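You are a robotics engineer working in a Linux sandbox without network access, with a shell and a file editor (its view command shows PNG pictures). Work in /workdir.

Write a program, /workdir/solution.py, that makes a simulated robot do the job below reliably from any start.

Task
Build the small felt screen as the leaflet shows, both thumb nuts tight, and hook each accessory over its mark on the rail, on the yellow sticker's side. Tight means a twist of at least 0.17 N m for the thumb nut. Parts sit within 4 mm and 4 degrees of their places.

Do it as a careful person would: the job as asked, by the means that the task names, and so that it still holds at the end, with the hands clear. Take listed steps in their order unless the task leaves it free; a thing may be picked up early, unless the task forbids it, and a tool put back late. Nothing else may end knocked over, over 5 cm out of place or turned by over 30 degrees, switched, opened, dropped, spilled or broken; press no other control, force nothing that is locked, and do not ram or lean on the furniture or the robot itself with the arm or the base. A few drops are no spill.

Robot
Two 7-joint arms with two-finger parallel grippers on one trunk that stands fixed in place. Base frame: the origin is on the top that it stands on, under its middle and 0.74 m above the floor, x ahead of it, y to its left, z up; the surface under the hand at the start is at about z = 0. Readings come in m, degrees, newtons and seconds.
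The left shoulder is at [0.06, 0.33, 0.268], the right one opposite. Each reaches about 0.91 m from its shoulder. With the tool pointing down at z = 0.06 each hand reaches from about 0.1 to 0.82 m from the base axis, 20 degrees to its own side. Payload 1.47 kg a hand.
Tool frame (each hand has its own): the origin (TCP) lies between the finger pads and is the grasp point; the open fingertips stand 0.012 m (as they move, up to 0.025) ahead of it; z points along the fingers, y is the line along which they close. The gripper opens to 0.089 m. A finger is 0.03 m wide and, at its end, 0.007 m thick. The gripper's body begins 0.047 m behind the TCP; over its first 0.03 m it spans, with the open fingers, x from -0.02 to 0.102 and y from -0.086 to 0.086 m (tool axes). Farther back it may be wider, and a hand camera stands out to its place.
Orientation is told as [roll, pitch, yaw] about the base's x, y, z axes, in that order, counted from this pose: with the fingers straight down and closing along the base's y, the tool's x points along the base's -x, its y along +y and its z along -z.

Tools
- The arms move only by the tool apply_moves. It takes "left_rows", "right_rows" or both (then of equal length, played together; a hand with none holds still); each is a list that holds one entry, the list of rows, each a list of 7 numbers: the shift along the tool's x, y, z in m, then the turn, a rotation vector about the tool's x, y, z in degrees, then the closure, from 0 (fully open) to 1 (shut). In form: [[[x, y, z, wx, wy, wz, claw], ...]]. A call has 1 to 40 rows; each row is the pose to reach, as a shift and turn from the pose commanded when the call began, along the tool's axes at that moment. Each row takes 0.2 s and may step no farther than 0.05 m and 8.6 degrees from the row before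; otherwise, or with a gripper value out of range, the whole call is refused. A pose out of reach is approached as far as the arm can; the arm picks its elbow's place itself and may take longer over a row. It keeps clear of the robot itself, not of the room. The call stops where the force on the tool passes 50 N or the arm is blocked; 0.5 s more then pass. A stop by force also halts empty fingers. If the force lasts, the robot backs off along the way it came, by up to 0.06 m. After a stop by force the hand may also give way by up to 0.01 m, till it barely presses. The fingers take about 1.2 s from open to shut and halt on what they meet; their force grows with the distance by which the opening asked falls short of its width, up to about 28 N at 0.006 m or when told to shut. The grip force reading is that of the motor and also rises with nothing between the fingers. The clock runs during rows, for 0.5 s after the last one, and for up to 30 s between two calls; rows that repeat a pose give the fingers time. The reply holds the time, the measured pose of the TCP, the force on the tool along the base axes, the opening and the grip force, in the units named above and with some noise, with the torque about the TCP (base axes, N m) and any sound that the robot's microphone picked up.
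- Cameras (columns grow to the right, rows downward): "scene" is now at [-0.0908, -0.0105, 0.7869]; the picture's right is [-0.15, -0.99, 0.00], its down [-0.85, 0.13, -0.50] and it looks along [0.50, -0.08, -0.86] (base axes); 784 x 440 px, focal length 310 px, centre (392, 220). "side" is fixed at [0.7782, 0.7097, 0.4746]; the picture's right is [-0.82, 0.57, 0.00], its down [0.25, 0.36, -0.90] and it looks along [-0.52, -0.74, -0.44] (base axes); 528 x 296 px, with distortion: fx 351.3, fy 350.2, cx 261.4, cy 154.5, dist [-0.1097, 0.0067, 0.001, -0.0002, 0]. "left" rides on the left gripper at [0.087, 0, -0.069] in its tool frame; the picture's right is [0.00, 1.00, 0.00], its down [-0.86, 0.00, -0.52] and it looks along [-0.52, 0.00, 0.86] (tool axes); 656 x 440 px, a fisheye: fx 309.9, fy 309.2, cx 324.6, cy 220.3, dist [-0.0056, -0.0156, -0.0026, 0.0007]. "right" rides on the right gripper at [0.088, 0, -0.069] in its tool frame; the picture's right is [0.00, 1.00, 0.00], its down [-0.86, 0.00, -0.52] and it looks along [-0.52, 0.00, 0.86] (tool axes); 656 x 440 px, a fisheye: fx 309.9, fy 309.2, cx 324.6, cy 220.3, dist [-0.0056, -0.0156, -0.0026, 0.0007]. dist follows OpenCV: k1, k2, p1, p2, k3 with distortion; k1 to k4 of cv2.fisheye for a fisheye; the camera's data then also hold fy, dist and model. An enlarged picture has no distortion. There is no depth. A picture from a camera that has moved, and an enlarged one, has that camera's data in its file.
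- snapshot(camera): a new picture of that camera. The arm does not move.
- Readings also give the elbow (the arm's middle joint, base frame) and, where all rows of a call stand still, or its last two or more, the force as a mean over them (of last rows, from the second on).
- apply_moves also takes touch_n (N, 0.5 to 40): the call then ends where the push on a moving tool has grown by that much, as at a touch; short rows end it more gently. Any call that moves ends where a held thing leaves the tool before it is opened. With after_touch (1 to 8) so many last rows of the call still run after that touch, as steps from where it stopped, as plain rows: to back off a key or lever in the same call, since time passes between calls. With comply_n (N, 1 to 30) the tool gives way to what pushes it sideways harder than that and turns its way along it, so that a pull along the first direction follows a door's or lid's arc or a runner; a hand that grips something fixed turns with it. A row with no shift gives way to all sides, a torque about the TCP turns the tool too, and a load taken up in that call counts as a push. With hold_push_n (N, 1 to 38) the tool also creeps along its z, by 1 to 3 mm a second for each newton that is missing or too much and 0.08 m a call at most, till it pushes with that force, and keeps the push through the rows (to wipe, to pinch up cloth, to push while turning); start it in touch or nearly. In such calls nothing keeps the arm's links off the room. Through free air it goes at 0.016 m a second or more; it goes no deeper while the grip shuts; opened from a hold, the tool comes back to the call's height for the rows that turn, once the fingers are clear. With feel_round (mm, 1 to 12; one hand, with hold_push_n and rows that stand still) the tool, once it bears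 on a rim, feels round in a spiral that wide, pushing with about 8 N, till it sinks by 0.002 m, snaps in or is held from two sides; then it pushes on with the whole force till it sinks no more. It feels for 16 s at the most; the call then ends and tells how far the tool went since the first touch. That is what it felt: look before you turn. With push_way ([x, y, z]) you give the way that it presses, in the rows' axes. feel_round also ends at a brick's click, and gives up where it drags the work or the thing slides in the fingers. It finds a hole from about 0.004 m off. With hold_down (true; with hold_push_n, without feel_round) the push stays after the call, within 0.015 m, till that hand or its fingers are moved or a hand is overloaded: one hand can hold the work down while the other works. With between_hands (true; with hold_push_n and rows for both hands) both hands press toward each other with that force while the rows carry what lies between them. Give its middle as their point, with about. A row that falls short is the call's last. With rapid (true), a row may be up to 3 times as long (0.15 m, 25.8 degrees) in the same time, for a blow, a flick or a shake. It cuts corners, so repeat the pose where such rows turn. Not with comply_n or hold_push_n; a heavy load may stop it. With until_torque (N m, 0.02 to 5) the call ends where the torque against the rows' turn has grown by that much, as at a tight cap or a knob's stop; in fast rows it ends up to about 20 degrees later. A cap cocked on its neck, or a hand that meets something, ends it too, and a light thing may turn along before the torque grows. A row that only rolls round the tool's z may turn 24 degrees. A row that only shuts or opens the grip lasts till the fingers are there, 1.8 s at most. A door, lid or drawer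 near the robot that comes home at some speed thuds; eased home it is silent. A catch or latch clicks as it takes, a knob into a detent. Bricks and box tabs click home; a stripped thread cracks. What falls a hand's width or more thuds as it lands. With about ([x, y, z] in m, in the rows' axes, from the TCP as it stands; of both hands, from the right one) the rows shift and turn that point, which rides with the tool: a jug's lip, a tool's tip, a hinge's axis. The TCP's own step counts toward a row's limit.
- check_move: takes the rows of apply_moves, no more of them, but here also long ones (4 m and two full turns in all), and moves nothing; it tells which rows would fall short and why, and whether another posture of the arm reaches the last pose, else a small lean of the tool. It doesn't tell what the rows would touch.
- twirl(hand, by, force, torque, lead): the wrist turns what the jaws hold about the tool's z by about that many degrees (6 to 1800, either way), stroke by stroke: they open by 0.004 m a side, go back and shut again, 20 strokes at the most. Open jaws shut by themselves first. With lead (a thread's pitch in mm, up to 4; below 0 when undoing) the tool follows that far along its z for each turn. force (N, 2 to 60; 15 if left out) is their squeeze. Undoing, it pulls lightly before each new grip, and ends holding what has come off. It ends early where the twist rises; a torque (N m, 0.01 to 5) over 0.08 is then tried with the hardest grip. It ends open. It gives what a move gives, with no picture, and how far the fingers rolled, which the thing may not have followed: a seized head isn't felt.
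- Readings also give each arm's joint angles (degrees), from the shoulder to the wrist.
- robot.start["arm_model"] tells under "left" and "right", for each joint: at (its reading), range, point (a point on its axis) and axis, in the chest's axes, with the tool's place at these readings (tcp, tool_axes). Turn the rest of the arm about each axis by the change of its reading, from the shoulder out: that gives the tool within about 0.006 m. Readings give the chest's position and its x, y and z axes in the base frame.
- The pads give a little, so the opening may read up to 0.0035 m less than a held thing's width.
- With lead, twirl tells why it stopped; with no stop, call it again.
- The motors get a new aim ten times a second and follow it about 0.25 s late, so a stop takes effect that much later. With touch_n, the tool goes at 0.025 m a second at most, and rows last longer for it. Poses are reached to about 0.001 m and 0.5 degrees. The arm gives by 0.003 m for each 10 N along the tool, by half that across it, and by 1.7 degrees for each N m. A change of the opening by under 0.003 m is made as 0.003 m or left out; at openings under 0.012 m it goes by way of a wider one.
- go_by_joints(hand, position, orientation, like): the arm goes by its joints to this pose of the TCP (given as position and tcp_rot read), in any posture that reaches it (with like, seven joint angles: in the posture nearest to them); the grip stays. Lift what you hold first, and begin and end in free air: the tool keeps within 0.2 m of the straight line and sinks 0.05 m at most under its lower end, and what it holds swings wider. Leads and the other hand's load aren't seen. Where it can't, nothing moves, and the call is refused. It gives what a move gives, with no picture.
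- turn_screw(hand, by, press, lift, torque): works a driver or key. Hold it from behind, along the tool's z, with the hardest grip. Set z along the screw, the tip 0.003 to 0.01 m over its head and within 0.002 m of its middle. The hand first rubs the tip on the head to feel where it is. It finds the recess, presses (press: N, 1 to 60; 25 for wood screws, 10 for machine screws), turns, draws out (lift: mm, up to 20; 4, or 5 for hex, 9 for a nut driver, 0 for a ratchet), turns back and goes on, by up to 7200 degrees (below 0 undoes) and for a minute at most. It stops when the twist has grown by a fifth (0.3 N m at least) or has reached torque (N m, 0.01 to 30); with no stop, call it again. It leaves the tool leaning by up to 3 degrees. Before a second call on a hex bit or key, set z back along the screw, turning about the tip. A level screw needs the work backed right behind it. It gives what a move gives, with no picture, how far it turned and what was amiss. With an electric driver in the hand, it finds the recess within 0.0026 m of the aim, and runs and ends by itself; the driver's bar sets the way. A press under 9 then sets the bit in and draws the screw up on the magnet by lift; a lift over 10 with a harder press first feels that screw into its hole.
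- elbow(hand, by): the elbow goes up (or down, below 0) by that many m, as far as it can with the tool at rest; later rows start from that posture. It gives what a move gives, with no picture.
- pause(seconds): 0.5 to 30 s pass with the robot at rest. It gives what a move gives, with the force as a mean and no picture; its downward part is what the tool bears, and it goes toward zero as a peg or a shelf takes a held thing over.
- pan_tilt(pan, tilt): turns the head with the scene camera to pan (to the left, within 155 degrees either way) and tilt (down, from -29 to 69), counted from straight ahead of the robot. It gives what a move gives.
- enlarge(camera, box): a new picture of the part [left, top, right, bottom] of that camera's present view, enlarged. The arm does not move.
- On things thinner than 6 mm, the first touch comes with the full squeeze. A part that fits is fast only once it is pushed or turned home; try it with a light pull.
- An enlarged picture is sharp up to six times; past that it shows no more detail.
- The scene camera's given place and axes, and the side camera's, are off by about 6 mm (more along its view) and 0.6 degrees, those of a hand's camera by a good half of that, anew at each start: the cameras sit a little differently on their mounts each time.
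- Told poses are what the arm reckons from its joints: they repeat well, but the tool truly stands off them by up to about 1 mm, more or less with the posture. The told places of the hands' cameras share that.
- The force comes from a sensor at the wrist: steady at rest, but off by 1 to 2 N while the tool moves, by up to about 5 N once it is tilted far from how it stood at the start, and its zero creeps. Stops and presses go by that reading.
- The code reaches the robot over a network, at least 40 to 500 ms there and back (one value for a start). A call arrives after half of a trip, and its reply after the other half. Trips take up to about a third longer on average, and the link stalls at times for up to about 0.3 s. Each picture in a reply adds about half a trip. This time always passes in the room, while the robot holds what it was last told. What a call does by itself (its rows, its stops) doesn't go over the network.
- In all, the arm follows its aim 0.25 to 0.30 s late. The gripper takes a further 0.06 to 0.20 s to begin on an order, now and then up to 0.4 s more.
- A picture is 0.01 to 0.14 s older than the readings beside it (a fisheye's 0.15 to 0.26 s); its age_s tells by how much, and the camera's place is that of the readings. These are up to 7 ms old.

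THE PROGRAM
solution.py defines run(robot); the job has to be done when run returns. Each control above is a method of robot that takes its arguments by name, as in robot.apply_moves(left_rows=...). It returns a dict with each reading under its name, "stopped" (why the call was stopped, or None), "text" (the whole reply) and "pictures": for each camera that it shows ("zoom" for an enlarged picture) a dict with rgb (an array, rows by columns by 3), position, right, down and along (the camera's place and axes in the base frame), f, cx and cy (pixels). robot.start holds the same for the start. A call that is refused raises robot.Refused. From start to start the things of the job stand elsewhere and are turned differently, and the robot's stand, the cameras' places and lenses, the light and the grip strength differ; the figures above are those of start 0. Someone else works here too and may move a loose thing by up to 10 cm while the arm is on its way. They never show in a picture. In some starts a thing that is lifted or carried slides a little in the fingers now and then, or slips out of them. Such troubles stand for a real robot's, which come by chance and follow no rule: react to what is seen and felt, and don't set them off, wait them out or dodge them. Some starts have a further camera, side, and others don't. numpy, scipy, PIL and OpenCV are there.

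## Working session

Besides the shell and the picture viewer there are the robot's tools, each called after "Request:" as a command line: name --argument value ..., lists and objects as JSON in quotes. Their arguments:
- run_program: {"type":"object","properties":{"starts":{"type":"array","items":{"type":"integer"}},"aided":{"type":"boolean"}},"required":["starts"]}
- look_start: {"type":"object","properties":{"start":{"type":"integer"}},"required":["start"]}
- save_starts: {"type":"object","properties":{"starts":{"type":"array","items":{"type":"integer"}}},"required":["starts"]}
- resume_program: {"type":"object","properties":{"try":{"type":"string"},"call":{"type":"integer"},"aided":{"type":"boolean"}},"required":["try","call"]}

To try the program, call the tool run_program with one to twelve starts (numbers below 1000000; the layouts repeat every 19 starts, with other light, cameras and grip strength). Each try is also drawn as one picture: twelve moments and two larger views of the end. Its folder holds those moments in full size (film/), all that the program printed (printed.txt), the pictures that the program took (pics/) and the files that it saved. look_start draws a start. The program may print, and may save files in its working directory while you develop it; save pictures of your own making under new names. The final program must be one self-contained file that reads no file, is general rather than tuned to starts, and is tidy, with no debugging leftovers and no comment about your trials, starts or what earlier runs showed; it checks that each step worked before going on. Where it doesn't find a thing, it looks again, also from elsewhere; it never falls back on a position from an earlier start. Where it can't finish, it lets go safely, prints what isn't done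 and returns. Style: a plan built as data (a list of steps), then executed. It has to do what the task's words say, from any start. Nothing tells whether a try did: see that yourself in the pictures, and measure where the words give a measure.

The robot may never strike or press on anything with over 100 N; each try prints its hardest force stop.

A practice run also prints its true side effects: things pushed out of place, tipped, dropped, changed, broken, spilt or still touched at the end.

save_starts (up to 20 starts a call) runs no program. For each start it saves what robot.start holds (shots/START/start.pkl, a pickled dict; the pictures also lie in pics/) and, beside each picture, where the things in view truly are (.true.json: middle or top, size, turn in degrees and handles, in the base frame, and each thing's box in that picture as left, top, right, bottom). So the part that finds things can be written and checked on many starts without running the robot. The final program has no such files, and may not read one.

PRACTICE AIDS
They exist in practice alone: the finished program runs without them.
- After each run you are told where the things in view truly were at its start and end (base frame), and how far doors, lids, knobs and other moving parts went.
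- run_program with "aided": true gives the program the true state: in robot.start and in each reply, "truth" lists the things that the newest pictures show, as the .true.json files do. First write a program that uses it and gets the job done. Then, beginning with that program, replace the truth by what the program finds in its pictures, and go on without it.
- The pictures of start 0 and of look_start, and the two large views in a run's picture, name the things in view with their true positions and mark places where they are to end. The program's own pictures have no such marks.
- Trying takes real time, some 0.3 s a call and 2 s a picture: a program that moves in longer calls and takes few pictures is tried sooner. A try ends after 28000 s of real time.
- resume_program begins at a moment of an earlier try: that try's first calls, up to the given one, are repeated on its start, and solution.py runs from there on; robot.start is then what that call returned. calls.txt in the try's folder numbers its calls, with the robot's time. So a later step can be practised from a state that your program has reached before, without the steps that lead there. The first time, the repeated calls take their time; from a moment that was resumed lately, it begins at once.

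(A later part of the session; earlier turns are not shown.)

```bash
cd /workdir && cat dev/src/50_bench.py dev/src/60_hands.py
```

```text
# ---------------------------------------------------------------- getting about and finding things

SAFE_HEIGHT = 0.40
ON_TABLE = (5, 5, 0.7, 0.1, 0.1, 4)


class Bench:
    """The arms and what is known of the things; moves the hands through free space and looks."""

    def __init__(self, robot):
        self.robot = robot
        self.arms = [Arm(robot, "right"), Arm(robot, "left")]
        self.things = make_things()
        self.body = {arm: self.body_seen_by(arm) for arm in self.arms}

    def other(self, arm):
        return self.arms[arm is self.arms[0]]

    def standing(self, but=()):
        held = [arm.load for arm in self.arms]
        return [thing for thing in self.things.values()
                if thing.pose is not None and thing not in held and thing not in but]

    def covers(self):
        return [(thing.shape, thing.pose) for thing in self.standing()]

    def body_seen_by(self, arm):
        """What an arm has to keep clear of on the robot: the head's mast and the other arm at rest."""
        body, other = Obstacles(), self.other(arm)
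        body.add(frame(), (-0.03, 0, 0), (0, 0, 0.8), 0.045)
        body.add(frame(), (0, -0.03, 0.1), (0.07, 0.03, 0.17))
        body.add(frame(*other.chain.shoulder[:2]), (0, 0, 0), (0, 0, 0.15), 0.075)
        body.add(frame(*other.chain.shoulder), (0, 0, -0.06), (0, 0, 0), 0.14)
        centres, radii = other.chain.limbs(other.chain.postures(self.lookout(other, 70))[0])
        for centre, radius in zip(centres[0], radii):
            body.add(frame(*centre), (0, 0, 0), (0, 0, 0), radius + 15 * MM)
        return body

    def obstacles(self, but=(), extra=()):
        """The things, and the room behind the leaflet, where other work stands."""
        obstacles = Obstacles()
        for shape, pose in [(thing.shape, thing.pose) for thing in self.standing(but)] + list(extra):
            obstacles.add_thing(shape, pose)
        if self.things["leaflet"].pose is not None:
            obstacles.add(self.things["leaflet"].pose, (-0.9, 0.1, 0), (0.9, 0.6, 0.3))
        return obstacles

    def clearance(self, arm, postures, obstacles, opening=None, loaded=True):
        """The least gap that the arm, its gripper and its load keep at these postures."""
        skin = gripper_shape(round(arm.width if opening is None else opening, 3)).skin
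        if loaded and arm.load:
            skin = np.vstack([skin, carry(arm.hold, arm.load.shape.skin)])
        points, limbs = carry_all(arm.chain.tool_poses(postures), skin), arm.chain.limbs(postures)
        base = Obstacles()
        base.add(frame(*arm.chain.shoulder[:2]), (0, 0, 0), (0, 0, 0.15), 0.062)
        base.add(frame(*arm.chain.shoulder), (0, 0, -0.07), (0, 0, 0), 0.095)
        return min(obstacles.distance(points), obstacles.distance(*limbs), self.body[arm].distance(points),
                   self.body[arm].distance(*limbs), base.distance(points), points[..., 2].min() + 15 * MM)

    def overhead(self, arm, joints, height):
        """A posture like this one with the hand at least so high, drawn in or out as it takes."""
        pose = arm.chain.tool_poses(joints)[0]
        if pose[2, 3] >= height:
            return joints
        outward = (pose[:3, 3] - arm.chain.shoulder) * (1, 1, 0)
        for share in (0, 0.25, 0.5, 1):
            shift = share * (0.4 / lengths(outward) - 1) * outward + (0, 0, height - pose[2, 3])
            postures = [posture for posture in arm.chain.postures(shifted(pose, shift))
                        if np.abs(posture - joints).max() < 100]
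            if postures:
                return min(postures, key=lambda posture: lengths(posture - joints))
        return joints

    def routes(self, arm, goal):
        """Ways to the pose, from low to high, each with its stops, its least gap and the gap wished for."""
        obstacles = self.obstacles()
        here = self.clearance(arm, arm.joints, obstacles)
        hang = carry(arm.hold, arm.load.shape.corners())[:, 2].max() if arm.load else 0.025
        lowest = 0.115 + hang if gap_between(arm.pose, goal)[0] > 0.08 else 0.0
        for end in sorted(arm.chain.postures(goal), key=lambda end: abs(end[2]) + abs(end[6] - arm.joints[6]) / 8)[:3]:
            enough = min(25 * MM, 0.8 * here, 0.8 * self.clearance(arm, end, obstacles))
            for height in [lowest, *(height for height in (0.22, 0.3, 0.38, 0.46) if height > lowest)]:
                stops = [arm.joints, self.overhead(arm, arm.joints, height), self.overhead(arm, end, height), end]
                legs = [np.linspace(a, b, int(np.abs(b - a).max() / 3) + 2) for a, b in zip(stops, stops[1:])]
                gap = min(self.clearance(arm, leg, obstacles) for leg in legs)
                if gap >= min(3 * MM, here - 1 * MM):
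                    yield stops, gap, enough

    def travel(self, arm, goal):
        """Takes the hand to the pose by the lowest way that keeps well clear of everything."""
        best = -np.inf, None
        for stops, gap, enough in self.routes(arm, goal):
            best = max(best, (gap, stops), key=lambda route: route[0])
            if gap >= enough > 0:
                break
        log("travel", arm.side, show(goal), "gap", best[0])  #D
        if best[1] is None:
            raise Setback(f"there is no free way for the {arm.side} hand")
        for stop in best[1][1:]:
            if np.abs(stop - arm.joints).max() > 3:
                arm.swing(stop)
        arm.reach(goal)

    def lookout(self, arm, azimuth):
        """The pose high over the table from which a hand overlooks it, turned outward by azimuth."""
        x, y = arm.chain.shoulder[:2]
        return frame(x, y, SAFE_HEIGHT, azimuth * np.sign(y)) @ frame(0.4, yaw=180, pitch=22) @ FINGERS_DOWN

    def park(self, arm):
        goal = self.lookout(arm, 70)
        if gap_between(arm.pose, goal)[0] > 0.02:
            self.travel(arm, goal)

    def viewpoint(self, arm, point, yaw, distance, aside):
        """A free pose from which the hand's camera sees the point, as near to this yaw as can be."""
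        obstacles = self.obstacles()
        ray = np.array([-0.3, aside, 1.0]) / np.hypot(1.044, aside)
        turns = [(turn, tilt, more) for turn in (0, 180, 45, -45, 90, -90, 135, -135)
                 for tilt in (0, -18, 18, -35, 35) for more in (0, 0.04, 0.09, 0.16)]
        for turn, tilt, more in sorted(turns, key=lambda t: min(abs(t[0]), 70) / 25 + abs(t[1]) / 18 + t[2] / 0.05):
            pose = frame(*point, yaw + turn, tilt) @ FINGERS_DOWN @ frame(*-(arm.mount[:3, 3] + (distance + more) * ray))
            postures, eye = arm.chain.postures(pose), (pose @ arm.mount)[:3, 3]
            if (len(postures) and self.clearance(arm, postures[0], obstacles) > 18 * MM
                    and obstacles.distance(np.linspace(eye, point, 30)[:-6]) > 4 * MM):
                return pose
        raise Setback(f"the {arm.side} hand's camera cannot get near enough")

    def look(self, arm, point, yaw, distance, margin, aside=0.0):
        self.travel(arm, self.viewpoint(arm, point, yaw, distance, aside))
        return arm.photograph(self.covers, point, margin)

    def best_match(self, pictures, shape, guess, distance, angle, doubt=ON_TABLE):
        """The rating and the pose near the guess that goes best with the pictures."""
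        starts = [guess] + [pose for picture in pictures for pose in search(picture, shape, guess, distance, angle, 2)]
        poses = [fit(pictures, shape, start, doubt, 3 * MM) for start in starts]
        best = max(((rate(pictures, shape, pose), pose) for pose in poses), key=lambda match: match[0])
        for picture in pictures * (len(pictures) < 4): dump("match", picture, (shape, best[1]))  #D
        log("match", best[0], show(best[1]), "moved", show(inverse(guess) @ best[1]))  #D
        return best

    def group_shape(self, group):
        shape = Shape(self.things[leader(group)].shape.colour if len(group) == 1 else None)
        for name, place in group.items():
            shape.include(self.things[name].shape, place)
        return shape

    def set_group(self, group, pose):
        for name, place in group.items():
            self.things[name].pose = None if pose is None else pose @ place

    def pick_out(self, pictures, group):
        """Searches the whole table for a group of things; pictures that agree count most."""
        thing, shape = self.things[leader(group)], self.group_shape(group)
        others, finds = self.obstacles(), []
        for index, picture in enumerate(pictures):
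            for start in search(picture, shape, frame(0.42, -0.1), 0.7, 180 * (len(thing.turns) < 3), 3):
                pose = level(fit([picture], shape, start, (5, 5, 3, 0.1, 0.1, 4), 4 * MM))
                rating, in_view = picture.agreement(shape, fit([picture], shape, pose, (5, 5, 3, 0.1, 0.1, 4), 3 * MM))
                rating *= min(1, in_view / 0.7) * (1 - picture.spill(shape, pose)) ** 2
                if others.distance(carry(pose, shape.skin)) > -9 * MM:
                    finds.append((rating, index, pose))

        def support(pose):
            return sum(max([rating ** 2 for rating, source, other in finds
                            if source == index and thing.offset(pose, other) < 30 * MM], default=0)
                       for index in range(len(pictures)))

        score, pose = max(((support(pose) * rating, pose) for rating, _, pose in finds),
                          key=lambda find: find[0], default=(0, None))
        log("pick out", thing.name, score, show(pose) if score else "")  #D
        if score > 0.04:
            self.set_group(group, pose)

    def find(self, groups):
        """Overlooks the table with both hands' cameras, and again from elsewhere for groups
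        that don't show. Gives each arm's pictures."""
        views = {arm: [] for arm in self.arms}
        for azimuths in ((30, -10, -45), (55, 10, -28, -60)):
            missing = [group for group in groups if self.things[leader(group)].pose is None]
            for arm in self.arms if missing else ():
                self.park(self.other(arm))
                for azimuth in azimuths:
                    self.travel(arm, self.lookout(arm, azimuth))
                    views[arm].append(arm.photograph(self.covers))
            for group in missing:
                self.pick_out(sum(views.values(), []), group)
        return views

    def survey(self):
        """Finds the things and sets the hands' cameras right."""
        for arm in self.arms:
            arm.rise(SAFE_HEIGHT - arm.pose[2, 3], 20 * MM)
        views = self.find(GROUPS)
        for name in ("leaflet", "foot"):
            if self.things[name].pose is None:
                raise Setback(f"the {name} is not to be seen")
        for arm in self.arms[::-1]:
            correction = self.calibrate(arm)
            for picture in views[arm]:
                picture.eye = picture.eye @ correction
        for group in GROUPS[2:]:
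            pose = self.things[leader(group)].pose
            if pose is not None:
                _, pose = self.best_match(sum(views.values(), []), self.group_shape(group), level(
                    pose @ inverse(group[leader(group)])), 25 * MM, 12 * (len(self.things[leader(group)].turns) < 3))
                self.set_group(group, level(pose))

    def calibrate(self, arm):
        """Corrects the camera's mount by views of the foot, or of a nearer thing, from all round."""
        self.park(self.other(arm))
        handy = arm.chain.shoulder * (1, 0.5, 0) + (0.35, 0, 0)
        nearest = sorted((thing for thing in self.standing() if thing.shape.colour in HUES),
                         key=lambda thing: lengths(thing.pose[:3, 3] - handy))
        for thing in [self.things["foot"], *nearest]:
            point = min(carry(thing.pose, thing.sights), key=lambda point: lengths(point - handy))
            if lengths((point - arm.chain.shoulder)[:2]) > 0.58:
                continue
            pictures, poses = [], []
            for turn, distance in ((0, 0.3), (90, 0.17), (180, 0.3), (270, 0.17), (180, 0.17)):
                try:
                    picture = self.look(arm, point, heading(thing.pose) + turn, distance, distance / 2.5)
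                except Setback:
                    continue
                rating, pose = self.best_match([picture], thing.shape, thing.pose, 25 * MM, 5, (5, 5, 4, 0.4, 0.4, 3))
                if rating > 0.4:
                    pictures.append(picture)
                    poses.append(pose)
            if len(pictures) >= 3:
                correction, thing.pose = fit_mount(pictures, thing.shape, poses)
                arm.mount = arm.mount @ correction
                return correction
        raise Setback(f"the {arm.side} hand's camera could not be set right")


# ---------------------------------------------------------------- picking up and putting down

HELD_FAST = (1, 0.4, 0.2, 0.3, 0.15, 0.3)
HELD_LOOSE = (2, 0.6, 3, 0.6, 3, 0.6)


@dataclass
class Choice:
    """Which arm takes which thing by which grip, and where to."""
    cost: float = np.inf
    thing: Thing = None
    arm: Arm = None
    grip: Grip = None
    goal: np.ndarray = None


class Handler(Bench):
    """Chooses grips, takes things up and sets them down."""

    def __init__(self, robot):
        super().__init__(robot)
        self.grudges = collections.Counter()
        self.choice = Choice()

    def effort(self, arm, pose, opening, obstacles):
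        """How awkward it is for the arm to come down to this pose; infinite where it can't."""
        ends = [arm.chain.postures(raised(pose, height)) for height in (0, 0.05)]
        if not all(len(postures) for postures in ends):
            return np.inf
        low = ends[0][0]
        high = min(ends[1], key=lambda posture: lengths(posture - low))
        gap = self.clearance(arm, np.linspace(low, high, 4), obstacles, opening, loaded=False)
        if gap < 1 * MM or np.abs(high - low).max() > 60:
            return np.inf
        return (max(0, 14 - gap / MM) / 3 + abs(low[2]) / 60 + max(0, low[3] - 163) / 8 + max(0, 80 - low[3]) / 25
                + max(0, abs(low[6]) - 145) / 30)

    def choose(self, thing, pose, goals, fitting, extra=()):
        """The easiest way to take the thing from the pose to one of the goals."""
        obstacles, own = self.obstacles([thing], extra), Obstacles().add_thing(thing.shape, frame())
        best = Choice()
        for grip, arm in itertools.product(thing.grips, self.arms):
            cost = grip.cost + self.grudges[thing, arm] + self.grudges[thing, arm, grip]
            if cost >= best.cost or (fitting and not grip.for_fitting) or (pose @ grip.pose)[2, 2] > -0.55:
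                continue
            if own.distance(carry(grip.pose, gripper_shape(grip.opening).skin)) < 1 * MM:
                continue
            cost += self.effort(arm, pose @ grip.pose, grip.opening, obstacles)
            for goal in goals:
                if cost < best.cost:
                    total = cost + self.effort(arm, goal @ grip.pose, grip.opening, obstacles)
                    best = min(best, Choice(total, thing, arm, grip, goal), key=lambda choice: choice.cost)
        return best

    def bear_grudge(self):
        """Makes the last choice less likely next time."""
        self.grudges[self.choice.thing, self.choice.arm] += 0.8
        self.grudges[self.choice.thing, self.choice.arm, self.choice.grip] += 2

    def close_views(self, arm, thing, yaw):
        aside = 0.3 * (len(thing.sights) > 1)
        return [self.look(arm, point, yaw, 0.2, 0.07, aside) for point in carry(thing.pose, thing.sights)]

    def update(self, thing, rating, pose):
        """Takes over a pose that the pictures confirm; else the thing counts as lost."""
        if rating < 0.3:
            thing.pose = None
            raise Mishap(f"the {thing.name} is not where it was")
        thing.pose = pose

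    def take(self, choice):
        """Looks at the thing from near by, grips it and lifts it clear."""
        self.choice = choice
        thing, arm, grip = choice.thing, choice.arm, choice.grip
        log("TAKE", thing.name, arm.side, choice.cost, show(grip.pose))  #D
        self.park(self.other(arm))
        arm.open_to(grip.opening)
        pictures = self.close_views(arm, thing, heading(thing.pose @ grip.pose @ FINGERS_DOWN))
        self.update(thing, *self.best_match(pictures, thing.shape, thing.pose, 20 * MM, 12 * (len(thing.turns) < 3)))
        rise = carry(thing.pose, thing.shape.corners())[:, 2].max() + 50 * MM - (thing.pose @ grip.pose)[2, 3]
        self.travel(arm, raised(thing.pose @ grip.pose, rise))
        picture = arm.photograph(self.covers, carry(thing.pose @ grip.pose, (0, 0, 0.015)), 50 * MM)
        pose = fit([picture], thing.shape, thing.pose, (1, 1, 0.4, 0.1, 0.1, 0.3), 2 * MM)
        dump("last look", picture, (thing.shape, pose))  #D
        log("last look", picture.agreement(thing.shape, pose), show(inverse(thing.pose) @ pose))  #D
        self.update(thing, rate([picture], thing.shape, pose), pose)
        arm.reach(pose @ grip.pose, 4 * MM, touch_n=6)
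        arm.open_to(0)
        if not -4.5 * MM < arm.width - grip.width < 2 * MM:
            raise Setback(f"the grip on the {thing.name} failed")
        arm.load, arm.hold = thing, inverse(arm.pose) @ pose
        arm.hold[1, 3] = inverse(grip.pose)[1, 3]
        self.withdraw(arm)

    def check_hold(self, arm, pictures):
        """Measures how the load sits in the fingers; it may have slid down or swung in them."""
        thing, held, pinch = arm.load, arm.pose @ arm.hold, arm.pose @ frame(z=0.015)
        trials = [(held, HELD_FAST, 0.1), *((raised(held, -drop * MM), HELD_LOOSE, 0) for drop in (0, 3, 6, 10))]
        poses = [fit(pictures, thing.shape, start, doubt, 2.5 * MM, pinch) for start, doubt, _ in trials]
        ratings = [rate(pictures, thing.shape, pose) + favour for pose, (_, _, favour) in zip(poses, trials)]
        pose = poses[np.argmax(ratings)]
        log("hold", np.array(ratings), show(inverse(held) @ pose), "loose", show(inverse(held) @ poses[1]))  #D
        for picture in pictures: dump("hold", picture, (thing.shape, pose))  #D
        arm.hold = inverse(arm.pose) @ pose

    def free_height(self, arm, pose, least=30 * MM):
        """How far above the pose the hand and its load are clear of all things."""
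        skin = carry(arm.hold, arm.load.shape.skin) if arm.load else gripper_shape(round(arm.width, 3)).skin
        obstacles = self.obstacles()
        heights = np.arange(least, 0.2, 10 * MM)
        return next((height for height in heights if obstacles.distance(carry(raised(pose, height), skin)) > 20 * MM),
                    heights[-1])

    def withdraw(self, arm):
        """Lifts the hand straight up till it is clear."""
        arm.move(raised(arm.aim, self.free_height(arm, arm.pose)), 5 * MM)

    def release(self, arm):
        """Lets go of what is between the fingers and lifts the hand clear."""
        if arm.load:
            arm.load.pose, arm.load = arm.pose @ arm.hold, None
        if arm.closure == 1:
            arm.open_to(arm.width + 12 * MM)
        self.withdraw(arm)

    def free_spots(self, thing, near, extra):
        """Poses for the thing on the table amid the other things, the roomiest and nearest first."""
        obstacles = self.obstacles([thing], extra)
        corners = [carry(other.pose, other.shape.corners())[:, :2] for other in self.standing([self.things["leaflet"]])]
        amid = Delaunay(np.vstack([*corners, *(arm.chain.shoulder[:2] for arm in self.arms)]))
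        spots = []
        for x, y, yaw in itertools.product(np.arange(0.14, 0.6, 0.03), np.arange(-0.6, 0.6, 0.03), range(0, 360, 45)):
            pose = frame(x, y, 0, yaw)
            outline = carry(pose, thing.shape.corners())
            if (yaw < 180 or len(thing.turns) == 1) and amid.find_simplex(outline[:, :2]).min() >= 0:
                gap = obstacles.distance(carry(pose, thing.shape.skin[::3]))
                cramped = max(0, 0.26 - min(lengths((x, y) - arm.chain.shoulder[:2]) for arm in self.arms))
                if gap > 20 * MM:
                    spots.append((lengths((x, y) - near[:2]) + 8 * max(0, 0.07 - gap) + 8 * cramped, pose))
        return [pose for _, pose in sorted(spots, key=lambda spot: spot[0])]

    def set_down(self, arm, spot):
        """Stands the load on the table."""
        self.travel(arm, raised(spot @ inverse(arm.hold), 40 * MM))
        self.check_hold(arm, [arm.photograph(self.covers)])
        arm.reach(raised(spot @ inverse(arm.hold), 12 * MM), 4 * MM, touch_n=4)
        arm.move(raised(arm.aim, -17 * MM), 1 * MM, rest=0, touch_n=3)
        thing = arm.load
        self.release(arm)
        thing.pose = level(thing.pose)
```

```bash
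cd /workdir && cat dev/src/70_job.py dev/debug.py dev/x4.py dev/build.py dev/lg.sh
```

```text
# ---------------------------------------------------------------- setting the parts into the screen

POST_TOP, STUD_TOP = 165 * MM, 188 * MM
ACROSS = [(0, 0), (0, 1), (0, -1), (0, 2), (0, -2)]
AROUND = [(0, 0), *((1.8 * np.cos(angle), 1.8 * np.sin(angle)) for angle in np.arange(6) * np.pi / 3)]
TIGHT = 0.25


def on_screen(x, z):
    """A pose in the plane of the screen, from mm along the foot and above the table."""
    return frame(x * MM, 12.5 * MM, z * MM)


class Fitter(Handler):
    """The ways in which parts go in. Each takes the arm that holds the part over its place, that
    place in the foot's axes and the kind of part that it goes onto. built maps the parts that
    are in to their places."""

    def __init__(self, robot):
        super().__init__(robot)
        self.built = {"foot": frame()}

    @property
    def foot(self):
        return self.things["foot"].pose

    def locate_screen(self, pictures, pivot):
        """Brings the screen's pose up to date."""
        shape = self.group_shape(self.built)
        pose = fit(pictures, shape, level(self.foot), (2, 2, 0.6, 0.08, 0.08, 0.2), 3 * MM, level(self.foot) @ pivot)
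        rating = rate(pictures, shape, pose)
        log("screen", rating, show(inverse(self.foot @ pivot) @ pose @ pivot), "z", (pose @ pivot - pivot)[2, 3] * 1e3)  #D
        dump("screen", pictures[0], (shape, pose))  #D
        if rating < 0.4:
            rating, pose = max((rating, pose), self.best_match(pictures, shape, level(self.foot), 25 * MM, 6),
                               key=lambda match: match[0])
        self.set_group(self.built, pose if rating > 0.2 else None)
        if self.foot is None:
            raise Mishap("the screen is not where it was")

    def measure(self, arm, onto, mouths):
        """Looks at the load and at the mouths (poses in the foot's axes) that it has to enter.

        Gives the foot's pose as told by the parts round the mouths, which have a little play.
        """
        pivot = frame(*np.mean([mouth[:3, 3] for mouth in mouths], axis=0))
        pictures = [arm.photograph(self.covers, (self.foot @ mouth)[:3, 3], 45 * MM) for mouth in mouths]
        pictures.append(arm.photograph(self.covers))
        self.check_hold(arm, pictures)
        self.locate_screen(pictures, pivot)
        parts = {name: place for name, place in self.built.items() if onto in name
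                 and (onto != "post" or any(abs(place[0, 3] - mouth[0, 3]) < 0.02 for mouth in mouths))}
        pose = fit(pictures, self.group_shape(parts), self.foot, (0.8, 0.8, 0.3, 0.3, 0.15, 0.2), 2 * MM, self.foot @ pivot)
        log("site", show(inverse(self.foot @ pivot) @ pose @ pivot))  #D
        dump("site", pictures[0], (self.group_shape(parts), pose))  #D
        return frame(*(pose @ pivot)[:3, 3], heading(pose)) @ inverse(pivot)

    def line_up(self, arm, place, onto, mouth, heights):
        """Comes down over the place by stages, measuring at each; gives what measure gives."""
        site = self.foot
        for height in heights:
            arm.steer(raised(site @ place, height) @ inverse(arm.hold), arm.hold[:3, 3], 4 * MM, touch_n=5)
            site = self.measure(arm, onto, [frame(*place[:2, 3], mouth)])
        return site

    def press_home(self, arm, goal, force=4, slack=2.5 * MM):
        """Lowers the load till it bears, and tells whether it then is as low as the goal."""
        def left_over():
            return (arm.pose @ arm.hold - goal)[2, 3]

        arm.move(raised(arm.aim, -left_over() - 4 * MM), 1 * MM, rest=0, touch_n=force)
        log("home", show(inverse(goal) @ arm.pose @ arm.hold), arm.force, bool(arm.reply["stopped"]))  #D
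        if slack < left_over() < slack + 9 * MM:
            self.check_hold(arm, [arm.photograph(self.covers)])
        return left_over() < slack

    def feel_in(self, arm, goal, slack=2.5 * MM):
        """Lowers the load into its opening, feeling round where it bears on the rim."""
        for width in (2, 3, 4, None):
            if self.press_home(arm, goal, 4 if width == 2 else 7, slack):
                return
            if width:
                arm.play(np.zeros((3, 6)), hold_push_n=8, feel_round=width)
                log("felt", arm.reply.get("the %s tool went since the first touch" % arm.side))  #D
        raise Setback(f"the {arm.load.name} does not go in")

    def peck(self, arm, pose, point, offsets):
        """Lowers the load's point into an opening whose mouth it touches at the pose, trying
        one offset (mm, in the foot's axes) after the other. Gives the shift that let it in."""
        point = carry(arm.hold, point)
        for offset in offsets:
            shift = self.foot[:3, :2] @ offset * MM
            arm.steer(raised(shifted(pose, shift), 2.5 * MM) @ inverse(arm.hold), point, rest=3, touch_n=3)
            free, above = arm.force[2], arm.aim
            for step in range(1, 7):
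                arm.move(raised(above, -1.1 * MM * step), rest=3)
                if arm.force[2] - free > 0.6:
                    break
            log("peck", offset, "at", (carry(arm.pose, point) - carry(pose @ inverse(arm.hold), point)) @ self.foot[:3, :3] * 1e3, arm.force[2] - free, arm.reply[arm.side + "_torque"])  #D
            if arm.force[2] - free <= 0.6:
                return shift
            arm.reach(above, 2 * MM)
        raise Setback(f"the {arm.load.name} does not go in")

    def lower_by_ends(self, arm, place, mouth, half, inset, offsets):
        """Brings a long part down between or onto the posts, slanted so that one end goes in
        before the other. Gives its pose when it is home."""
        ahead = np.sign((place @ inverse(arm.hold))[0, 0])
        beside = frame(ahead * 0.08, 0.05 * np.sign(self.foot[0, 1]), STUD_TOP + 22 * MM)
        self.travel(arm, self.foot @ beside @ level(place) @ inverse(arm.hold))
        site = self.measure(arm, "post", [on_screen(side * 150, mouth / MM) for side in (ahead, -ahead)])
        entry, near = site @ level(place, mouth), ahead * np.sign(place[0, 0])
        end = np.array([near * half, 0, 0])
        slant = frame(*end) @ frame(pitch=near * 1.8) @ frame(*-end)
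        first = entry @ frame(-near * inset) @ slant
        arm.reach(raised(first, STUD_TOP + 18 * MM - mouth) @ inverse(arm.hold), 8 * MM)
        self.check_hold(arm, [arm.photograph(self.covers)])
        self.peck(arm, first, end, offsets)
        second = entry @ frame(0.6 * near * inset) @ slant
        shift = self.peck(arm, raised(second, entry[2, 3] - carry(second, -end)[2]), -end, offsets)
        arm.reach(raised(shifted(entry, shift / 2), -9 * MM) @ inverse(arm.hold), 1 * MM, touch_n=5)
        return site @ place

    def plant(self, arm, place, onto):
        """Sets a post into its socket."""
        goal = self.line_up(arm, place, onto, 32 * MM, (45 * MM, 29 * MM)) @ place
        arm.steer(raised(goal, 24.5 * MM) @ inverse(arm.hold), arm.hold[:3, 3], touch_n=4)
        self.feel_in(arm, goal)

    def slide_in(self, arm, place, _):
        """Slides a panel down the posts' grooves."""
        goal = self.lower_by_ends(arm, place, POST_TOP, 0.142, 2 * MM, ACROSS)
        arm.move(raised(goal, 8 * MM) @ inverse(arm.hold), 3 * MM, touch_n=6)
        if not self.press_home(arm, goal):
            raise Setback(f"the {arm.load.name} sticks")

    def lay_on(self, arm, place, _):
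        """Lays the rail over the posts' studs."""
        if not self.press_home(arm, self.lower_by_ends(arm, place, STUD_TOP, 0.15, 0, AROUND), slack=4 * MM):
            raise Setback("the rail sticks")

    def screw_on(self, arm, place, onto):
        """Sets a thumb nut on its stud, runs it down and tightens it."""
        goal = self.line_up(arm, place, onto, STUD_TOP, (32 * MM, 17 * MM)) @ place
        arm.steer(raised(goal, 11.5 * MM) @ inverse(arm.hold), arm.hold[:3, 3], touch_n=3)
        self.feel_in(arm, goal, 7 * MM)
        nut, arm.load = arm.load, None
        nut.pose, rolled = goal, 0.0
        for _ in range(5):
            stopped = arm.call("twirl", hand=arm.side, by=1800, torque=TIGHT, lead=1.0)
            rolled += arm.reply.get("fingers rolled", 0.0)
            arm.closure = 1 - (25 + 12) * MM / FULL_OPENING
            log("twirl", rolled, stopped, show(inverse(goal) @ arm.pose @ FINGERS_DOWN), arm.width)  #D
            if "torque" in (stopped or ""):
                return
            arm.move(frame(*goal[:2, 3], arm.pose[2, 3], heading(arm.pose @ FINGERS_DOWN)) @ FINGERS_DOWN, 1 * MM)
        raise Setback(f"the {nut.name} does not get tight")

    def hook_on(self, arm, place, onto):
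        """Hangs an accessory on the rail: its back goes against the rail, then its hook down over it."""
        clear = STUD_TOP + 12 * MM - place[2, 3]
        site = self.line_up(arm, place @ frame(y=-8 * MM), onto, 179 * MM, (clear, 40 * MM))
        goal = site @ place
        arm.reach(raised(goal @ frame(y=-4 * MM), 21 * MM) @ inverse(arm.hold), 3 * MM, touch_n=4)
        for push in (1.3 * MM, 2.6 * MM, 0):
            arm.move(raised(goal @ frame(y=push), 19 * MM) @ inverse(arm.hold), 1 * MM, rest=2)
            log("against", arm.force)  #D
            if self.press_home(arm, goal, slack=4 * MM):
                return
            arm.rise(5 * MM, 2 * MM)
        raise Setback(f"the {arm.load.name} does not go over the rail")


# ---------------------------------------------------------------- the job

@dataclass
class Step:
    """A kind of part, the way it goes in, its place on the foot, and the kind of part it goes onto."""
    part: str
    method: object
    place: np.ndarray
    onto: str

    def __str__(self):
        return f"{self.part} at {self.place[0, 3] / MM:+.0f} mm along the foot"


PLAN = [
    Step("post", Fitter.plant, on_screen(-150, 10), "foot"),
    Step("post", Fitter.plant, on_screen(150, 10), "foot"),
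    Step("grey panel", Fitter.slide_in, on_screen(0, 32), "post"),
    Step("blue panel", Fitter.slide_in, on_screen(0, 98), "post"),
    Step("rail", Fitter.lay_on, on_screen(0, 165), "post"),
    Step("nut", Fitter.screw_on, on_screen(-150, 179), "post"),
    Step("nut", Fitter.screw_on, on_screen(150, 179), "post"),
    Step("card pocket", Fitter.hook_on, on_screen(-32, 114), "rail"),
    Step("pen cup", Fitter.hook_on, on_screen(-96, 89), "rail"),
    Step("headset hook", Fitter.hook_on, on_screen(96, 109), "rail"),
    Step("clip dish", Fitter.hook_on, on_screen(32, 129), "rail"),
]
ATTEMPTS = 7


class Builder(Fitter):
    """Carries out steps, and sets things right after a setback."""

    def parts_for(self, step):
        return [thing for thing in self.things.values()
                if thing.name.endswith(step.part) and thing.name not in self.built]

    def goals(self, step, thing):
        return [self.foot @ step.place @ frame(yaw=turn) for turn in thing.turns]

    def finished_screen(self):
        return [(thing.shape, self.foot @ step.place) for step in PLAN for thing in self.parts_for(step)[:1]]

    def find_lost(self, step):
        """Looks for the screen and for the step's part where either is not known to be."""
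        if self.foot is None:
            self.find([self.built])
        for thing in self.parts_for(step):
            if thing.pose is None:
                self.find([{thing.name: frame()}])
        if self.foot is None or all(thing.pose is None for thing in self.parts_for(step)):
            raise Mishap(f"the {'screen' if self.foot is None else step.part} is not to be seen")

    def put_aside(self, arm):
        """Stands the load on a free spot of the table."""
        obstacles = self.obstacles()
        for spot in self.free_spots(arm.load, arm.pose[:3, 3], self.finished_screen())[:400]:
            if self.effort(arm, spot @ inverse(arm.hold), arm.width + 13 * MM, obstacles) < 3:
                return self.set_down(arm, spot)
        raise Setback(f"there is no room to put the {arm.load.name} down")

    def fetch(self, step):
        """Takes the step's part; one that can't be fitted with any grip that reaches it is first
        stood elsewhere. Gives the arm that holds it."""
        things = [thing for thing in self.parts_for(step) if thing.pose is not None]
        for _ in range(2):
            choice = min((self.choose(thing, thing.pose, self.goals(step, thing), True) for thing in things),
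                         key=lambda choice: choice.cost)
            detour = self.detour(step, things) if choice.cost > 6 else Choice()
            if detour.cost + 4 < choice.cost:
                self.take(detour)
                self.set_down(detour.arm, detour.goal)
            elif choice.arm:
                self.take(choice)
                return choice.arm
        raise Setback(f"the {step.part} is out of reach")

    def detour(self, step, things):
        """The easiest way to move one of the things to a spot from which it is easy to fit."""
        best = Choice()
        for thing in things:
            middle = (thing.pose + self.foot @ step.place)[:3, 3] / 2
            spots = (spot for spot in self.free_spots(thing, middle, self.finished_screen())[:120:3]
                     if self.choose(thing, spot, self.goals(step, thing), True).cost < 4)
            choice = self.choose(thing, thing.pose, list(itertools.islice(spots, 8)), False)
            best = min(best, choice, key=lambda choice: choice.cost)
        return best

    def confirm(self, arm, thing, step):
        """Checks by picture that the part sits at its place, and counts it as built if so."""
        self.built[thing.name] = step.place
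        thing.pose = self.foot @ step.place
        try:
            pictures = self.close_views(arm, thing, heading(arm.pose @ FINGERS_DOWN))
            self.locate_screen(pictures, step.place)
        except Setback:
            raise
        place = self.foot @ step.place
        pivot = place @ frame(*thing.sights.mean(0))
        pose = fit(pictures, thing.shape, place, (2, 2, 2, 3, 1, 1), 4 * MM, pivot)
        rating, offset = rate(pictures, thing.shape, pose), thing.offset(pose, place, thing.sights)
        log("CONFIRM", thing.name, rating, offset * 1e3, show(inverse(pivot) @ pose @ inverse(place) @ pivot))  #D
        for picture in pictures: dump("confirm", picture, (thing.shape, pose))  #D

    def attempt(self, step, tries):
        self.find_lost(step)
        arm = next((arm for arm in self.arms if arm.load), None)
        if arm and tries % 2 == 0:
            self.put_aside(arm)
            arm = None
        arm = arm or self.fetch(step)
        thing, obstacles = arm.load, self.obstacles()
        goal = min(self.goals(step, thing), key=lambda goal: self.effort(
            arm, goal @ inverse(arm.hold), arm.width + 13 * MM, obstacles))
        hand = goal @ inverse(arm.hold)
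        self.travel(arm, raised(hand, self.free_height(arm, hand)))
        step.method(self, arm, inverse(self.foot) @ goal, step.onto)
        self.release(arm)
        self.confirm(arm, thing, step)

    def back_off(self):
        """Lifts the last hand that worked clear, with its load if it has one."""
        arm = self.choice.arm
        if arm and arm.pose[2, 3] < 0.3:
            (self.withdraw if arm.load else self.release)(arm)

    def perform(self, step):
        """Tries a step till it works, and tells whether it did."""
        for tries in range(ATTEMPTS):
            try:
                if tries:
                    self.back_off()
                self.attempt(step, tries)
                return True
            except Setback as setback:
                print(f"{step}: {setback}")
                log("SETBACK", str(step), str(setback))  #D
                if not isinstance(setback, Mishap):
                    self.bear_grudge()
        return False
DEBUG = {"n": 0, "robot": None, "pics": True}
def overlay(picture, items, gamma=0.7):
    im = (255 * np.clip(picture.rgb / picture.white.mean() * 0.7, 0, 1) ** gamma).astype(np.uint8)[:, :, ::-1].copy()
    for k, (shape, pose) in enumerate(items):
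        pts, off, lev, dis, _ = picture.match_edges(shape, pose, 1.2 * MM)
        slack = max(0.5 * MM, 0.8 * picture.pixel_size(pose[:3, 3]))
        for u, o, d in zip(picture.project(pts), off, dis):
            cv2.circle(im, (int(u[0] * 16), int(u[1] * 16)), 14, (0, 200, 0) if abs(o) < slack and d > .25 else (0, 0, 255), -1, cv2.LINE_AA, 4)
    return im
def dump(tag, picture, *items):
    DEBUG["n"] += 1
    if DEBUG["pics"]:
        cv2.imwrite("dbg_%03d_%s.jpg" % (DEBUG["n"], tag.replace(" ", "_")), overlay(picture, items), [1, 88])
def show(pose):
    e = Rotation.from_matrix(pose[:3, :3]).as_euler("xyz", degrees=True)
    return "(%.1f %.1f %.1f | %.2f %.2f %.2f)" % (*(pose[:3, 3] * 1e3), *e)
def log(*a, level=1):
    a = [float(x) if isinstance(x, np.floating) else x for x in a]
    if level <= DEBUG.get("level", 2):
        print(*[(np.round(x, 4 if np.ndim(x) == 0 and abs(x) < .1 else 2).tolist() if isinstance(x, (np.ndarray, float, np.floating, tuple)) else x) for x in a], file=open('log.txt', 'a'))


class Counting:
    """dev: counts calls so that a checkpoint knows its call number"""
    def __init__(self, robot, n=0):
        self._r, self.n = robot, n
        self.start, self.Refused = robot.start, robot.Refused
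    def __getattr__(self, name):
        f = getattr(self._r, name)
        def call(**k):
            self.n += 1
            r = f(**k)
            for t in r.get("truth") or []: DEBUG.setdefault("truth", {})[(t["name"], round(t["centre"][1], 1) if "post" in t["name"] or "nut" in t["name"] else 0)] = t
            return r
        return call
def checkpoint(b, tag):
    import pickle
    state = dict(n=b.robot.n, things={k: t.pose for k, t in b.things.items()},
                 arms=[dict(mount=a.mount, aim=a.aim, closure=a.closure, hold=a.hold, load=a.load and a.load.name, reply={k: v for k, v in a.reply.items() if k not in ("pictures",)}) for a in b.arms],
                 start=DEBUG["start"], extra={k: v for k, v in b.__dict__.items() if k in ("built",)})
    pickle.dump(state, open("ck_%s.pkl" % tag.replace(" ", "_"), "wb")); log("CHECKPOINT", tag, "call", b.robot.n)
def begin(cls, robot):
    """dev: a fresh worker, or one restored from /workdir/dev/resume.txt"""
    import pickle, os
    path = open("/workdir/dev/resume.txt").read().strip() if os.path.exists("/workdir/dev/resume.txt") else ""
    r = Counting(robot)
    if not path:
        DEBUG["start"] = robot.start
        return cls(r), False
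    st = pickle.load(open("/workdir/" + path, "rb"))
    r.start = DEBUG["start"] = st["start"]; r.n = st["n"]
    b = cls(r)
    for k, p in st["things"].items(): b.things[k].pose = p
    for a, d in zip(b.arms, st["arms"]):
        a.read(d["reply"]); a.mount, a.aim, a.closure, a.hold = d["mount"], d["aim"], d["closure"], d["hold"]
        a.load = d["load"] and b.things[d["load"]]
    b.__dict__.update(st["extra"])
    return b, True
def run(robot):
    b, resumed = begin(Builder, robot)
    if not resumed:
        b.survey(); checkpoint(b, "survey")
    for k, step in enumerate(PLAN):
        if k < len(b.built) - 1: continue
        if not b.perform(step): return
        checkpoint(b, "step%d" % k)
    for arm in b.arms: b.park(arm)
import glob,sys,re
final='--final' in sys.argv
extra=[a for a in sys.argv[1:] if not a.startswith('--')]
src=''.join(open(f).read() for f in sorted(glob.glob('/workdir/dev/src/*.py')))
if final: src=''.join(l for l in src.splitlines(True) if not l.rstrip().endswith('#D'))
else: src+='\n\n'+open('/workdir/dev/debug.py').read()
open('/workdir/dev/lib.py','w').write(src)
for e in extra: src+='\n\n'+open(e).read()
if '--lib' not in sys.argv: open('/workdir/solution.py','w').write(src)
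compile(src,'solution.py','exec'); print(len(src.splitlines()),'lines')
#!/bin/bash
# usage: lg.sh run [from-pattern]
f=$(ls -d /workdir/runs/$1*)/log.txt
grep -vE "^  |^travel " $f | sed -E 's/stopped in row ([0-9]+) \((left|right) hand\): /STOP\1 /; s/the force on the tool changed by as much as was asked.*/touch/; s/; the commanded pose is now the measured one//; s/, /,/g' | sed -n "/${2:-.}/,\$p" | cut -c1-${3:-220}
```

Request:
run_program --starts '[0]'

```text
start 0: the program ran to its end; ended at 771 s after 461 calls; force stops 0; side effects: none; picture: runs/020_start0/film.png
truly, at the start (base frame, m): screen foot middle [0.315, -0.002, 0.016], turned -94.0 degrees; grooved post middle [0.405, -0.431, 0.101], turned -70.0 degrees; grooved post middle [0.47, -0.407, 0.101], turned -70.0 degrees; grey felt panel middle [0.376, -0.324, 0.045], turned 0.0 degrees; blue felt panel middle [0.376, -0.276, 0.045], turned 0.0 degrees; top rail middle [0.411, -0.08, 0.007], turned -89.0 degrees; pen cup middle [0.554, 0.354, 0.047], turned 100.0 degrees; card pocket middle [0.16, 0.014, 0.034], turned 38.0 degrees; clip dish middle [0.216, 0.302, 0.027], turned -62.0 degrees; headset hook middle [0.507, 0.272, 0.037], turned -69.0 degrees; thumb nut middle [0.167, 0.129, 0.011], turned 93.0 degrees; thumb nut middle [0.331, 0.391, 0.011], turned 13.0 degrees; leaflet middle [0.592, -0.033, 0.133], turned -88.0 degrees; panel holder middle [0.376, -0.3, 0.014], turned -90.0 degrees; post holder middle [0.437, -0.419, 0.014], turned -70.0 degrees
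truly, at the end (base frame, m): screen foot middle [0.315, -0.002, 0.016], turned -94.0 degrees; grooved post middle [0.316, -0.153, 0.099], turned 86.0 degrees; grooved post middle [0.339, 0.146, 0.099], turned 86.0 degrees; grey felt panel middle [0.376, -0.324, 0.045], turned 0.0 degrees; blue felt panel middle [0.376, -0.276, 0.045], turned 0.0 degrees; top rail middle [0.411, -0.08, 0.007], turned -89.0 degrees; pen cup middle [0.554, 0.354, 0.047], turned 100.0 degrees; card pocket middle [0.16, 0.014, 0.034], turned 38.0 degrees; clip dish middle [0.216, 0.302, 0.027], turned -62.0 degrees; headset hook middle [0.507, 0.272, 0.037], turned -69.0 degrees; thumb nut middle [0.167, 0.129, 0.011], turned 93.0 degrees; thumb nut middle [0.331, 0.391, 0.011], turned 13.0 degrees; leaflet middle [0.592, -0.033, 0.133], turned -88.0 degrees
grey panel at +0 mm along the foot: the grey panel is not where it was
grey panel at +0 mm along the foot: the grey panel is not where it was
grey panel at +0 mm along the foot: the grey panel is not where it was
grey panel at +0 mm along the foot: the grey panel is not where it was
grey panel at +0 mm along the foot: the grey panel is not where it was
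grey panel at +0 mm along the foot: the grey panel is not where it was
grey panel at +0 mm along the foot: the grey panel is not where it was
```

```bash
cd /workdir && dev/lg.sh 020 | head -90; ls runs/020_start0 | tr '\n' ' ' | cut -c1-1500
```

```text
pick out leaflet 1.14 (593.9 -26.6 0.0 | 0.00 0.00 -87.33)
pick out foot 1.42 (314.0 3.5 0.0 | 0.00 0.00 -94.16)
pick out blue panel 1.52 (373.2 -297.4 0.0 | 0.00 0.00 0.30)
pick out post holder 0.21 (441.7 -423.7 0.0 | 0.00 0.00 110.37)
pick out rail 2.87 (410.1 -74.3 0.0 | 0.00 0.00 -89.20)
pick out pen cup 0.83 (529.3 350.8 0.0 | 0.00 0.00 101.85)
pick out card pocket 0.61 (156.2 29.0 0.0 | 0.00 0.00 35.91)
pick out clip dish 1.44 (241.8 316.1 0.0 | 0.00 0.00 -61.54)
pick out headset hook 2.12 (525.7 284.0 0.0 | 0.00 0.00 -68.31)
pick out first nut 2.06 (160.9 132.0 0.0 | 0.00 0.00 -0.00)
pick out second nut 1.99 (324.7 397.1 0.0 | 0.00 0.00 0.00)
match 0.7 (312.3 -5.0 3.6 | -0.34 -0.23 -94.45) moved (8.6 -1.1 3.6 | -0.34 -0.23 -0.29)
match 0.99 (316.2 -3.3 2.6 | 0.00 -0.04 -94.38) moved (6.7 2.7 2.6 | 0.00 -0.04 -0.22)
match 0.96 (316.7 0.6 2.3 | 0.22 -0.02 -94.35) moved (2.8 2.8 2.3 | 0.22 -0.02 -0.20)
match 0.89 (312.7 -0.4 1.6 | 0.08 0.13 -94.32) moved (4.0 -1.1 1.6 | 0.08 0.13 -0.17)
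match 0.95 (316.0 -0.2 2.0 | 0.29 -0.20 -94.30) moved (3.5 2.3 2.0 | 0.29 -0.20 -0.15)
mount (0.3 -2.3 1.0 | 0.22 0.26 0.24) own [-0.06,0.4,-0.3,0.21,-0.18,-0.02,0.02,-0.12,-0.18,-0.16,-0.25,0.17,-0.01,0.14,0.32]
match 0.92 (316.4 3.7 0.7 | 0.15 0.25 -94.08) moved (-5.9 1.6 0.7 | 0.15 0.25 0.33)
match 0.56 (307.2 -3.5 -0.2 | -0.08 0.05 -93.97) moved (2.0 -7.0 -0.2 | -0.08 0.05 0.43)
match 0.79 (312.0 -8.4 -0.5 | 0.27 -0.04 -94.15) moved (6.6 -1.9 -0.5 | 0.27 -0.04 0.26)
match 0.89 (320.4 -4.1 0.5 | 0.52 -0.12 -94.19) moved (1.6 6.3 0.5 | 0.52 -0.12 0.21)
match 0.78 (312.6 -7.8 -0.2 | 0.25 -0.03 -94.21) moved (5.9 -1.2 -0.2 | 0.25 -0.03 0.19)
mount (-0.8 4.3 2.9 | -0.23 -0.17 0.02) own [-0.15,0.27,-0.1,0.5,0.03,0.23,-0.01,-0.05,-0.0,-0.19,0.07,-0.24,-0.16,-0.32,0.12]
match 0.69 (376.0 -300.2 0.4 | 0.03 -0.10 0.10) moved (2.8 -2.8 0.4 | 0.03 -0.10 -0.20)
match 0.33 (437.5 -418.9 0.0 | -0.08 0.02 110.06) moved (5.9 2.3 0.0 | -0.08 0.02 -0.31)
match 0.68 (410.1 -79.5 0.8 | 0.01 -0.03 -89.22) moved (5.2 -0.1 0.8 | 0.01 -0.03 -0.02)
match 0.48 (533.0 351.1 -0.3 | 0.02 0.01 100.68) moved (-0.4 -3.7 -0.3 | 0.02 0.01 -1.17)
match 0.51 (150.0 26.1 -0.4 | 0.00 -0.00 35.88) moved (-6.8 1.2 -0.4 | 0.00 -0.00 -0.03)
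match 0.52 (236.4 313.7 -0.2 | 0.01 0.00 -63.26) moved (-0.4 -5.9 -0.2 | 0.01 0.00 -1.72)
match 0.64 (529.0 280.6 -0.1 | -0.03 0.02 -68.31) moved (4.4 1.8 -0.1 | -0.03 0.02 0.00)
match 0.66 (165.5 130.5 -0.5 | 0.00 0.00 0.00) moved (4.6 -1.5 -0.5 | 0.00 0.00 0.00)
match 0.69 (330.3 391.9 -0.2 | 0.00 0.00 0.00) moved (5.6 -5.2 -0.2 | 0.00 0.00 0.00)
CHECKPOINT survey call 85
TAKE first post right 3.58 (0.0 0.0 149.2 | 180.00 0.00 180.00)
match 0.77 (470.0 -406.8 11.2 | -0.01 -0.04 111.29) moved (0.2 0.4 -0.8 | -0.01 -0.04 1.23)
last look [0.93,0.87] (0.5 0.3 0.0 | -0.01 0.04 0.04)
hold [0.98,0.89,0.84,0.82,0.81] (-1.1 0.7 0.2 | -0.06 0.09 0.01) loose (-1.5 0.7 1.0 | -0.10 0.30 0.11)
screen 0.62 (0.1 0.5 0.1 | 0.01 0.07 -0.01) z 0.13
site (-0.0 0.0 0.1 | 0.07 0.04 -0.01)
hold [0.98,0.9,0.85,0.85,0.86] (-0.1 -0.1 0.1 | -0.07 0.01 0.06) loose (-0.4 -0.0 1.1 | -0.05 0.13 0.19)
screen 0.63 (-0.0 0.3 -0.5 | -0.01 0.03 0.11) z -0.37
site (0.0 -0.0 0.1 | 0.03 0.04 0.00)
home (0.1 0.1 -0.2 | -0.13 -0.20 0.05) [-0.2,-0.4,0.2] True
screen 0.81 (0.0 -0.4 0.3 | -0.09 -0.11 -0.07) z -0.0696
CONFIRM first post 0.94 3.68 (0.9 0.1 -3.6 | -0.09 0.34 0.24)
CHECKPOINT step0 call 118
TAKE second post right 0.0 (0.0 0.0 149.2 | 180.00 0.00 180.00)
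match 0.8 (404.2 -430.9 11.4 | -0.01 -0.03 111.87) moved (0.2 0.4 -0.6 | -0.01 -0.03 1.81)
last look [0.88,0.89] (0.1 0.2 -0.0 | 0.02 0.04 -0.13)
hold [0.84,0.81,0.72,0.7,0.7] (0.1 0.3 0.1 | -0.20 0.06 0.11) loose (0.1 0.3 -0.2 | -0.28 0.57 0.23)
screen 0.85 (-0.5 -0.6 -0.4 | 0.09 0.02 0.07) z -0.4
site (0.0 -0.0 -0.1 | 0.08 0.03 0.03)
hold [0.9,0.8,0.74,0.75,0.7] (-0.2 0.0 0.1 | -0.04 0.36 0.09) loose (-0.1 0.0 -0.2 | -0.06 0.54 0.17)
screen 0.87 (0.0 0.1 0.3 | -0.00 -0.01 0.01) z -0.0767
site (0.0 -0.0 -0.0 | 0.03 0.00 0.01)
home (0.5 0.4 -0.2 | -0.23 0.23 0.37) [-0.1,-0.3,0.3] True
screen 0.75 (0.4 -0.3 0.1 | -0.14 0.07 0.07) z 0.0331
CONFIRM second post 0.74 3.64 (0.8 0.2 -3.6 | 0.07 0.98 0.43)
CHECKPOINT step1 call 153
TAKE grey panel right 0.0 (0.0 0.0 63.0 | 180.00 0.00 -0.00)
match 0.7 (376.3 -324.6 11.5 | -0.01 -0.02 -0.23) moved (0.3 -0.4 -0.5 | -0.01 -0.02 -0.33)
last look [0.28,0.36] (-0.0 0.0 0.1 | -0.00 -0.00 0.20)
SETBACK grey panel at +0 mm along the foot the grey panel is not where it was
pick out grey panel 0.24 (365.2 9.2 0.0 | 0.00 0.00 85.68)
TAKE grey panel right 0.0 (0.0 0.0 63.0 | 180.00 0.00 180.00)
match 0.27 (364.4 9.6 -0.0 | 0.00 -0.00 85.63) moved (0.3 0.8 -0.0 | 0.00 -0.00 -0.05)
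SETBACK grey panel at +0 mm along the foot the grey panel is not where it was
pick out grey panel 0.14 (374.9 -341.8 0.0 | 0.00 0.00 0.31)
TAKE grey panel right 1.38 (0.0 0.0 63.0 | 180.00 0.00 -0.00)
match 0.33 (374.8 -345.0 0.0 | 0.01 -0.01 7.63) moved (-0.1 -3.2 0.0 | 0.01 -0.01 7.33)
last look [0.13,0.36] (0.0 0.1 -0.0 | -0.00 -0.00 0.00)
SETBACK grey panel at +0 mm along the foot the grey panel is not where it was
pick out grey panel 0.38 (365.0 9.0 0.0 | 0.00 0.00 -94.37)
TAKE grey panel right 0.0 (0.0 0.0 63.0 | 180.00 0.00 180.00)
match 0.53 (346.7 -13.0 0.0 | -0.00 0.00 -94.39) moved (23.4 -16.6 0.0 | -0.00 0.00 -0.03)
last look [0.04,0.36] (0.0 -0.0 0.0 | 0.00 -0.00 0.00)
SETBACK grey panel at +0 mm along the foot the grey panel is not where it was
pick out grey panel 0.42 (365.2 9.2 0.0 | 0.00 0.00 -94.39)
TAKE grey panel right 0.0 (0.0 0.0 63.0 | 180.00 0.00 180.00)
match 0.3 (348.3 -13.3 0.0 | -0.00 0.00 -95.38) moved (23.7 -15.2 0.0 | -0.00 0.00 -0.99)
last look [0.05,0.36] (0.0 0.1 0.0 | -0.00 0.00 -0.00)
SETBACK grey panel at +0 mm along the foot the grey panel is not where it was
pick out grey panel 0.22 (365.4 8.4 0.0 | 0.00 0.00 -94.48)
TAKE grey panel right 0.0 (0.0 0.0 63.0 | 180.00 0.00 180.00)
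match 0.54 (347.0 -13.2 0.0 | -0.00 0.00 -94.42) moved (22.9 -16.6 0.0 | -0.00 0.00 0.05)
last look [0.11,0.36] (0.0 0.1 -0.0 | -0.00 -0.00 0.00)
SETBACK grey panel at +0 mm along the foot the grey panel is not where it was
pick out grey panel 0.48 (365.3 9.0 0.0 | 0.00 0.00 85.71)
TAKE grey panel right 0.0 (0.0 0.0 63.0 | 180.00 0.00 180.00)
match 0.25 (364.3 9.8 -0.0 | 0.01 -0.00 85.52) moved (0.7 1.0 -0.0 | 0.01 -0.00 -0.19)
calls.txt ck_step0.pkl ck_step1.pkl ck_survey.pkl dbg_001_match.jpg dbg_002_match.jpg dbg_003_match.jpg dbg_004_match.jpg dbg_005_match.jpg dbg_006_match.jpg dbg_007_match.jpg dbg_008_match.jpg dbg_009_match.jpg dbg_010_match.jpg dbg_011_match.jpg dbg_012_last_look.jpg dbg_013_hold.jpg dbg_014_hold.jpg dbg_015_screen.jpg dbg_016_site.jpg dbg_017_hold.jpg dbg_018_hold.jpg dbg_019_screen.jpg dbg_020_site.jpg dbg_021_screen.jpg dbg_022_confirm.jpg dbg_023_match.jpg dbg_024_last_look.jpg dbg_025_hold.jpg dbg_026_hold.jpg dbg_027_screen.jpg dbg_028_site.jpg dbg_029_hold.jpg dbg_030_hold.jpg dbg_031_screen.jpg dbg_032_site.jpg dbg_033_screen.jpg dbg_034_confirm.jpg dbg_035_match.jpg dbg_036_match.jpg dbg_037_last_look.jpg dbg_038_match.jpg dbg_039_match.jpg dbg_040_match.jpg dbg_041_match.jpg dbg_042_last_look.jpg dbg_043_match.jpg dbg_044_match.jpg dbg_045_last_look.jpg dbg_046_match.jpg dbg_047_match.jpg dbg_048_last_look.jpg dbg_049_match.jpg dbg_050_match.jpg dbg_051_last_look.jpg dbg_052_match.jpg dbg_053_match.jpg film film.png log.txt pics printed.txt solution.py 
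```

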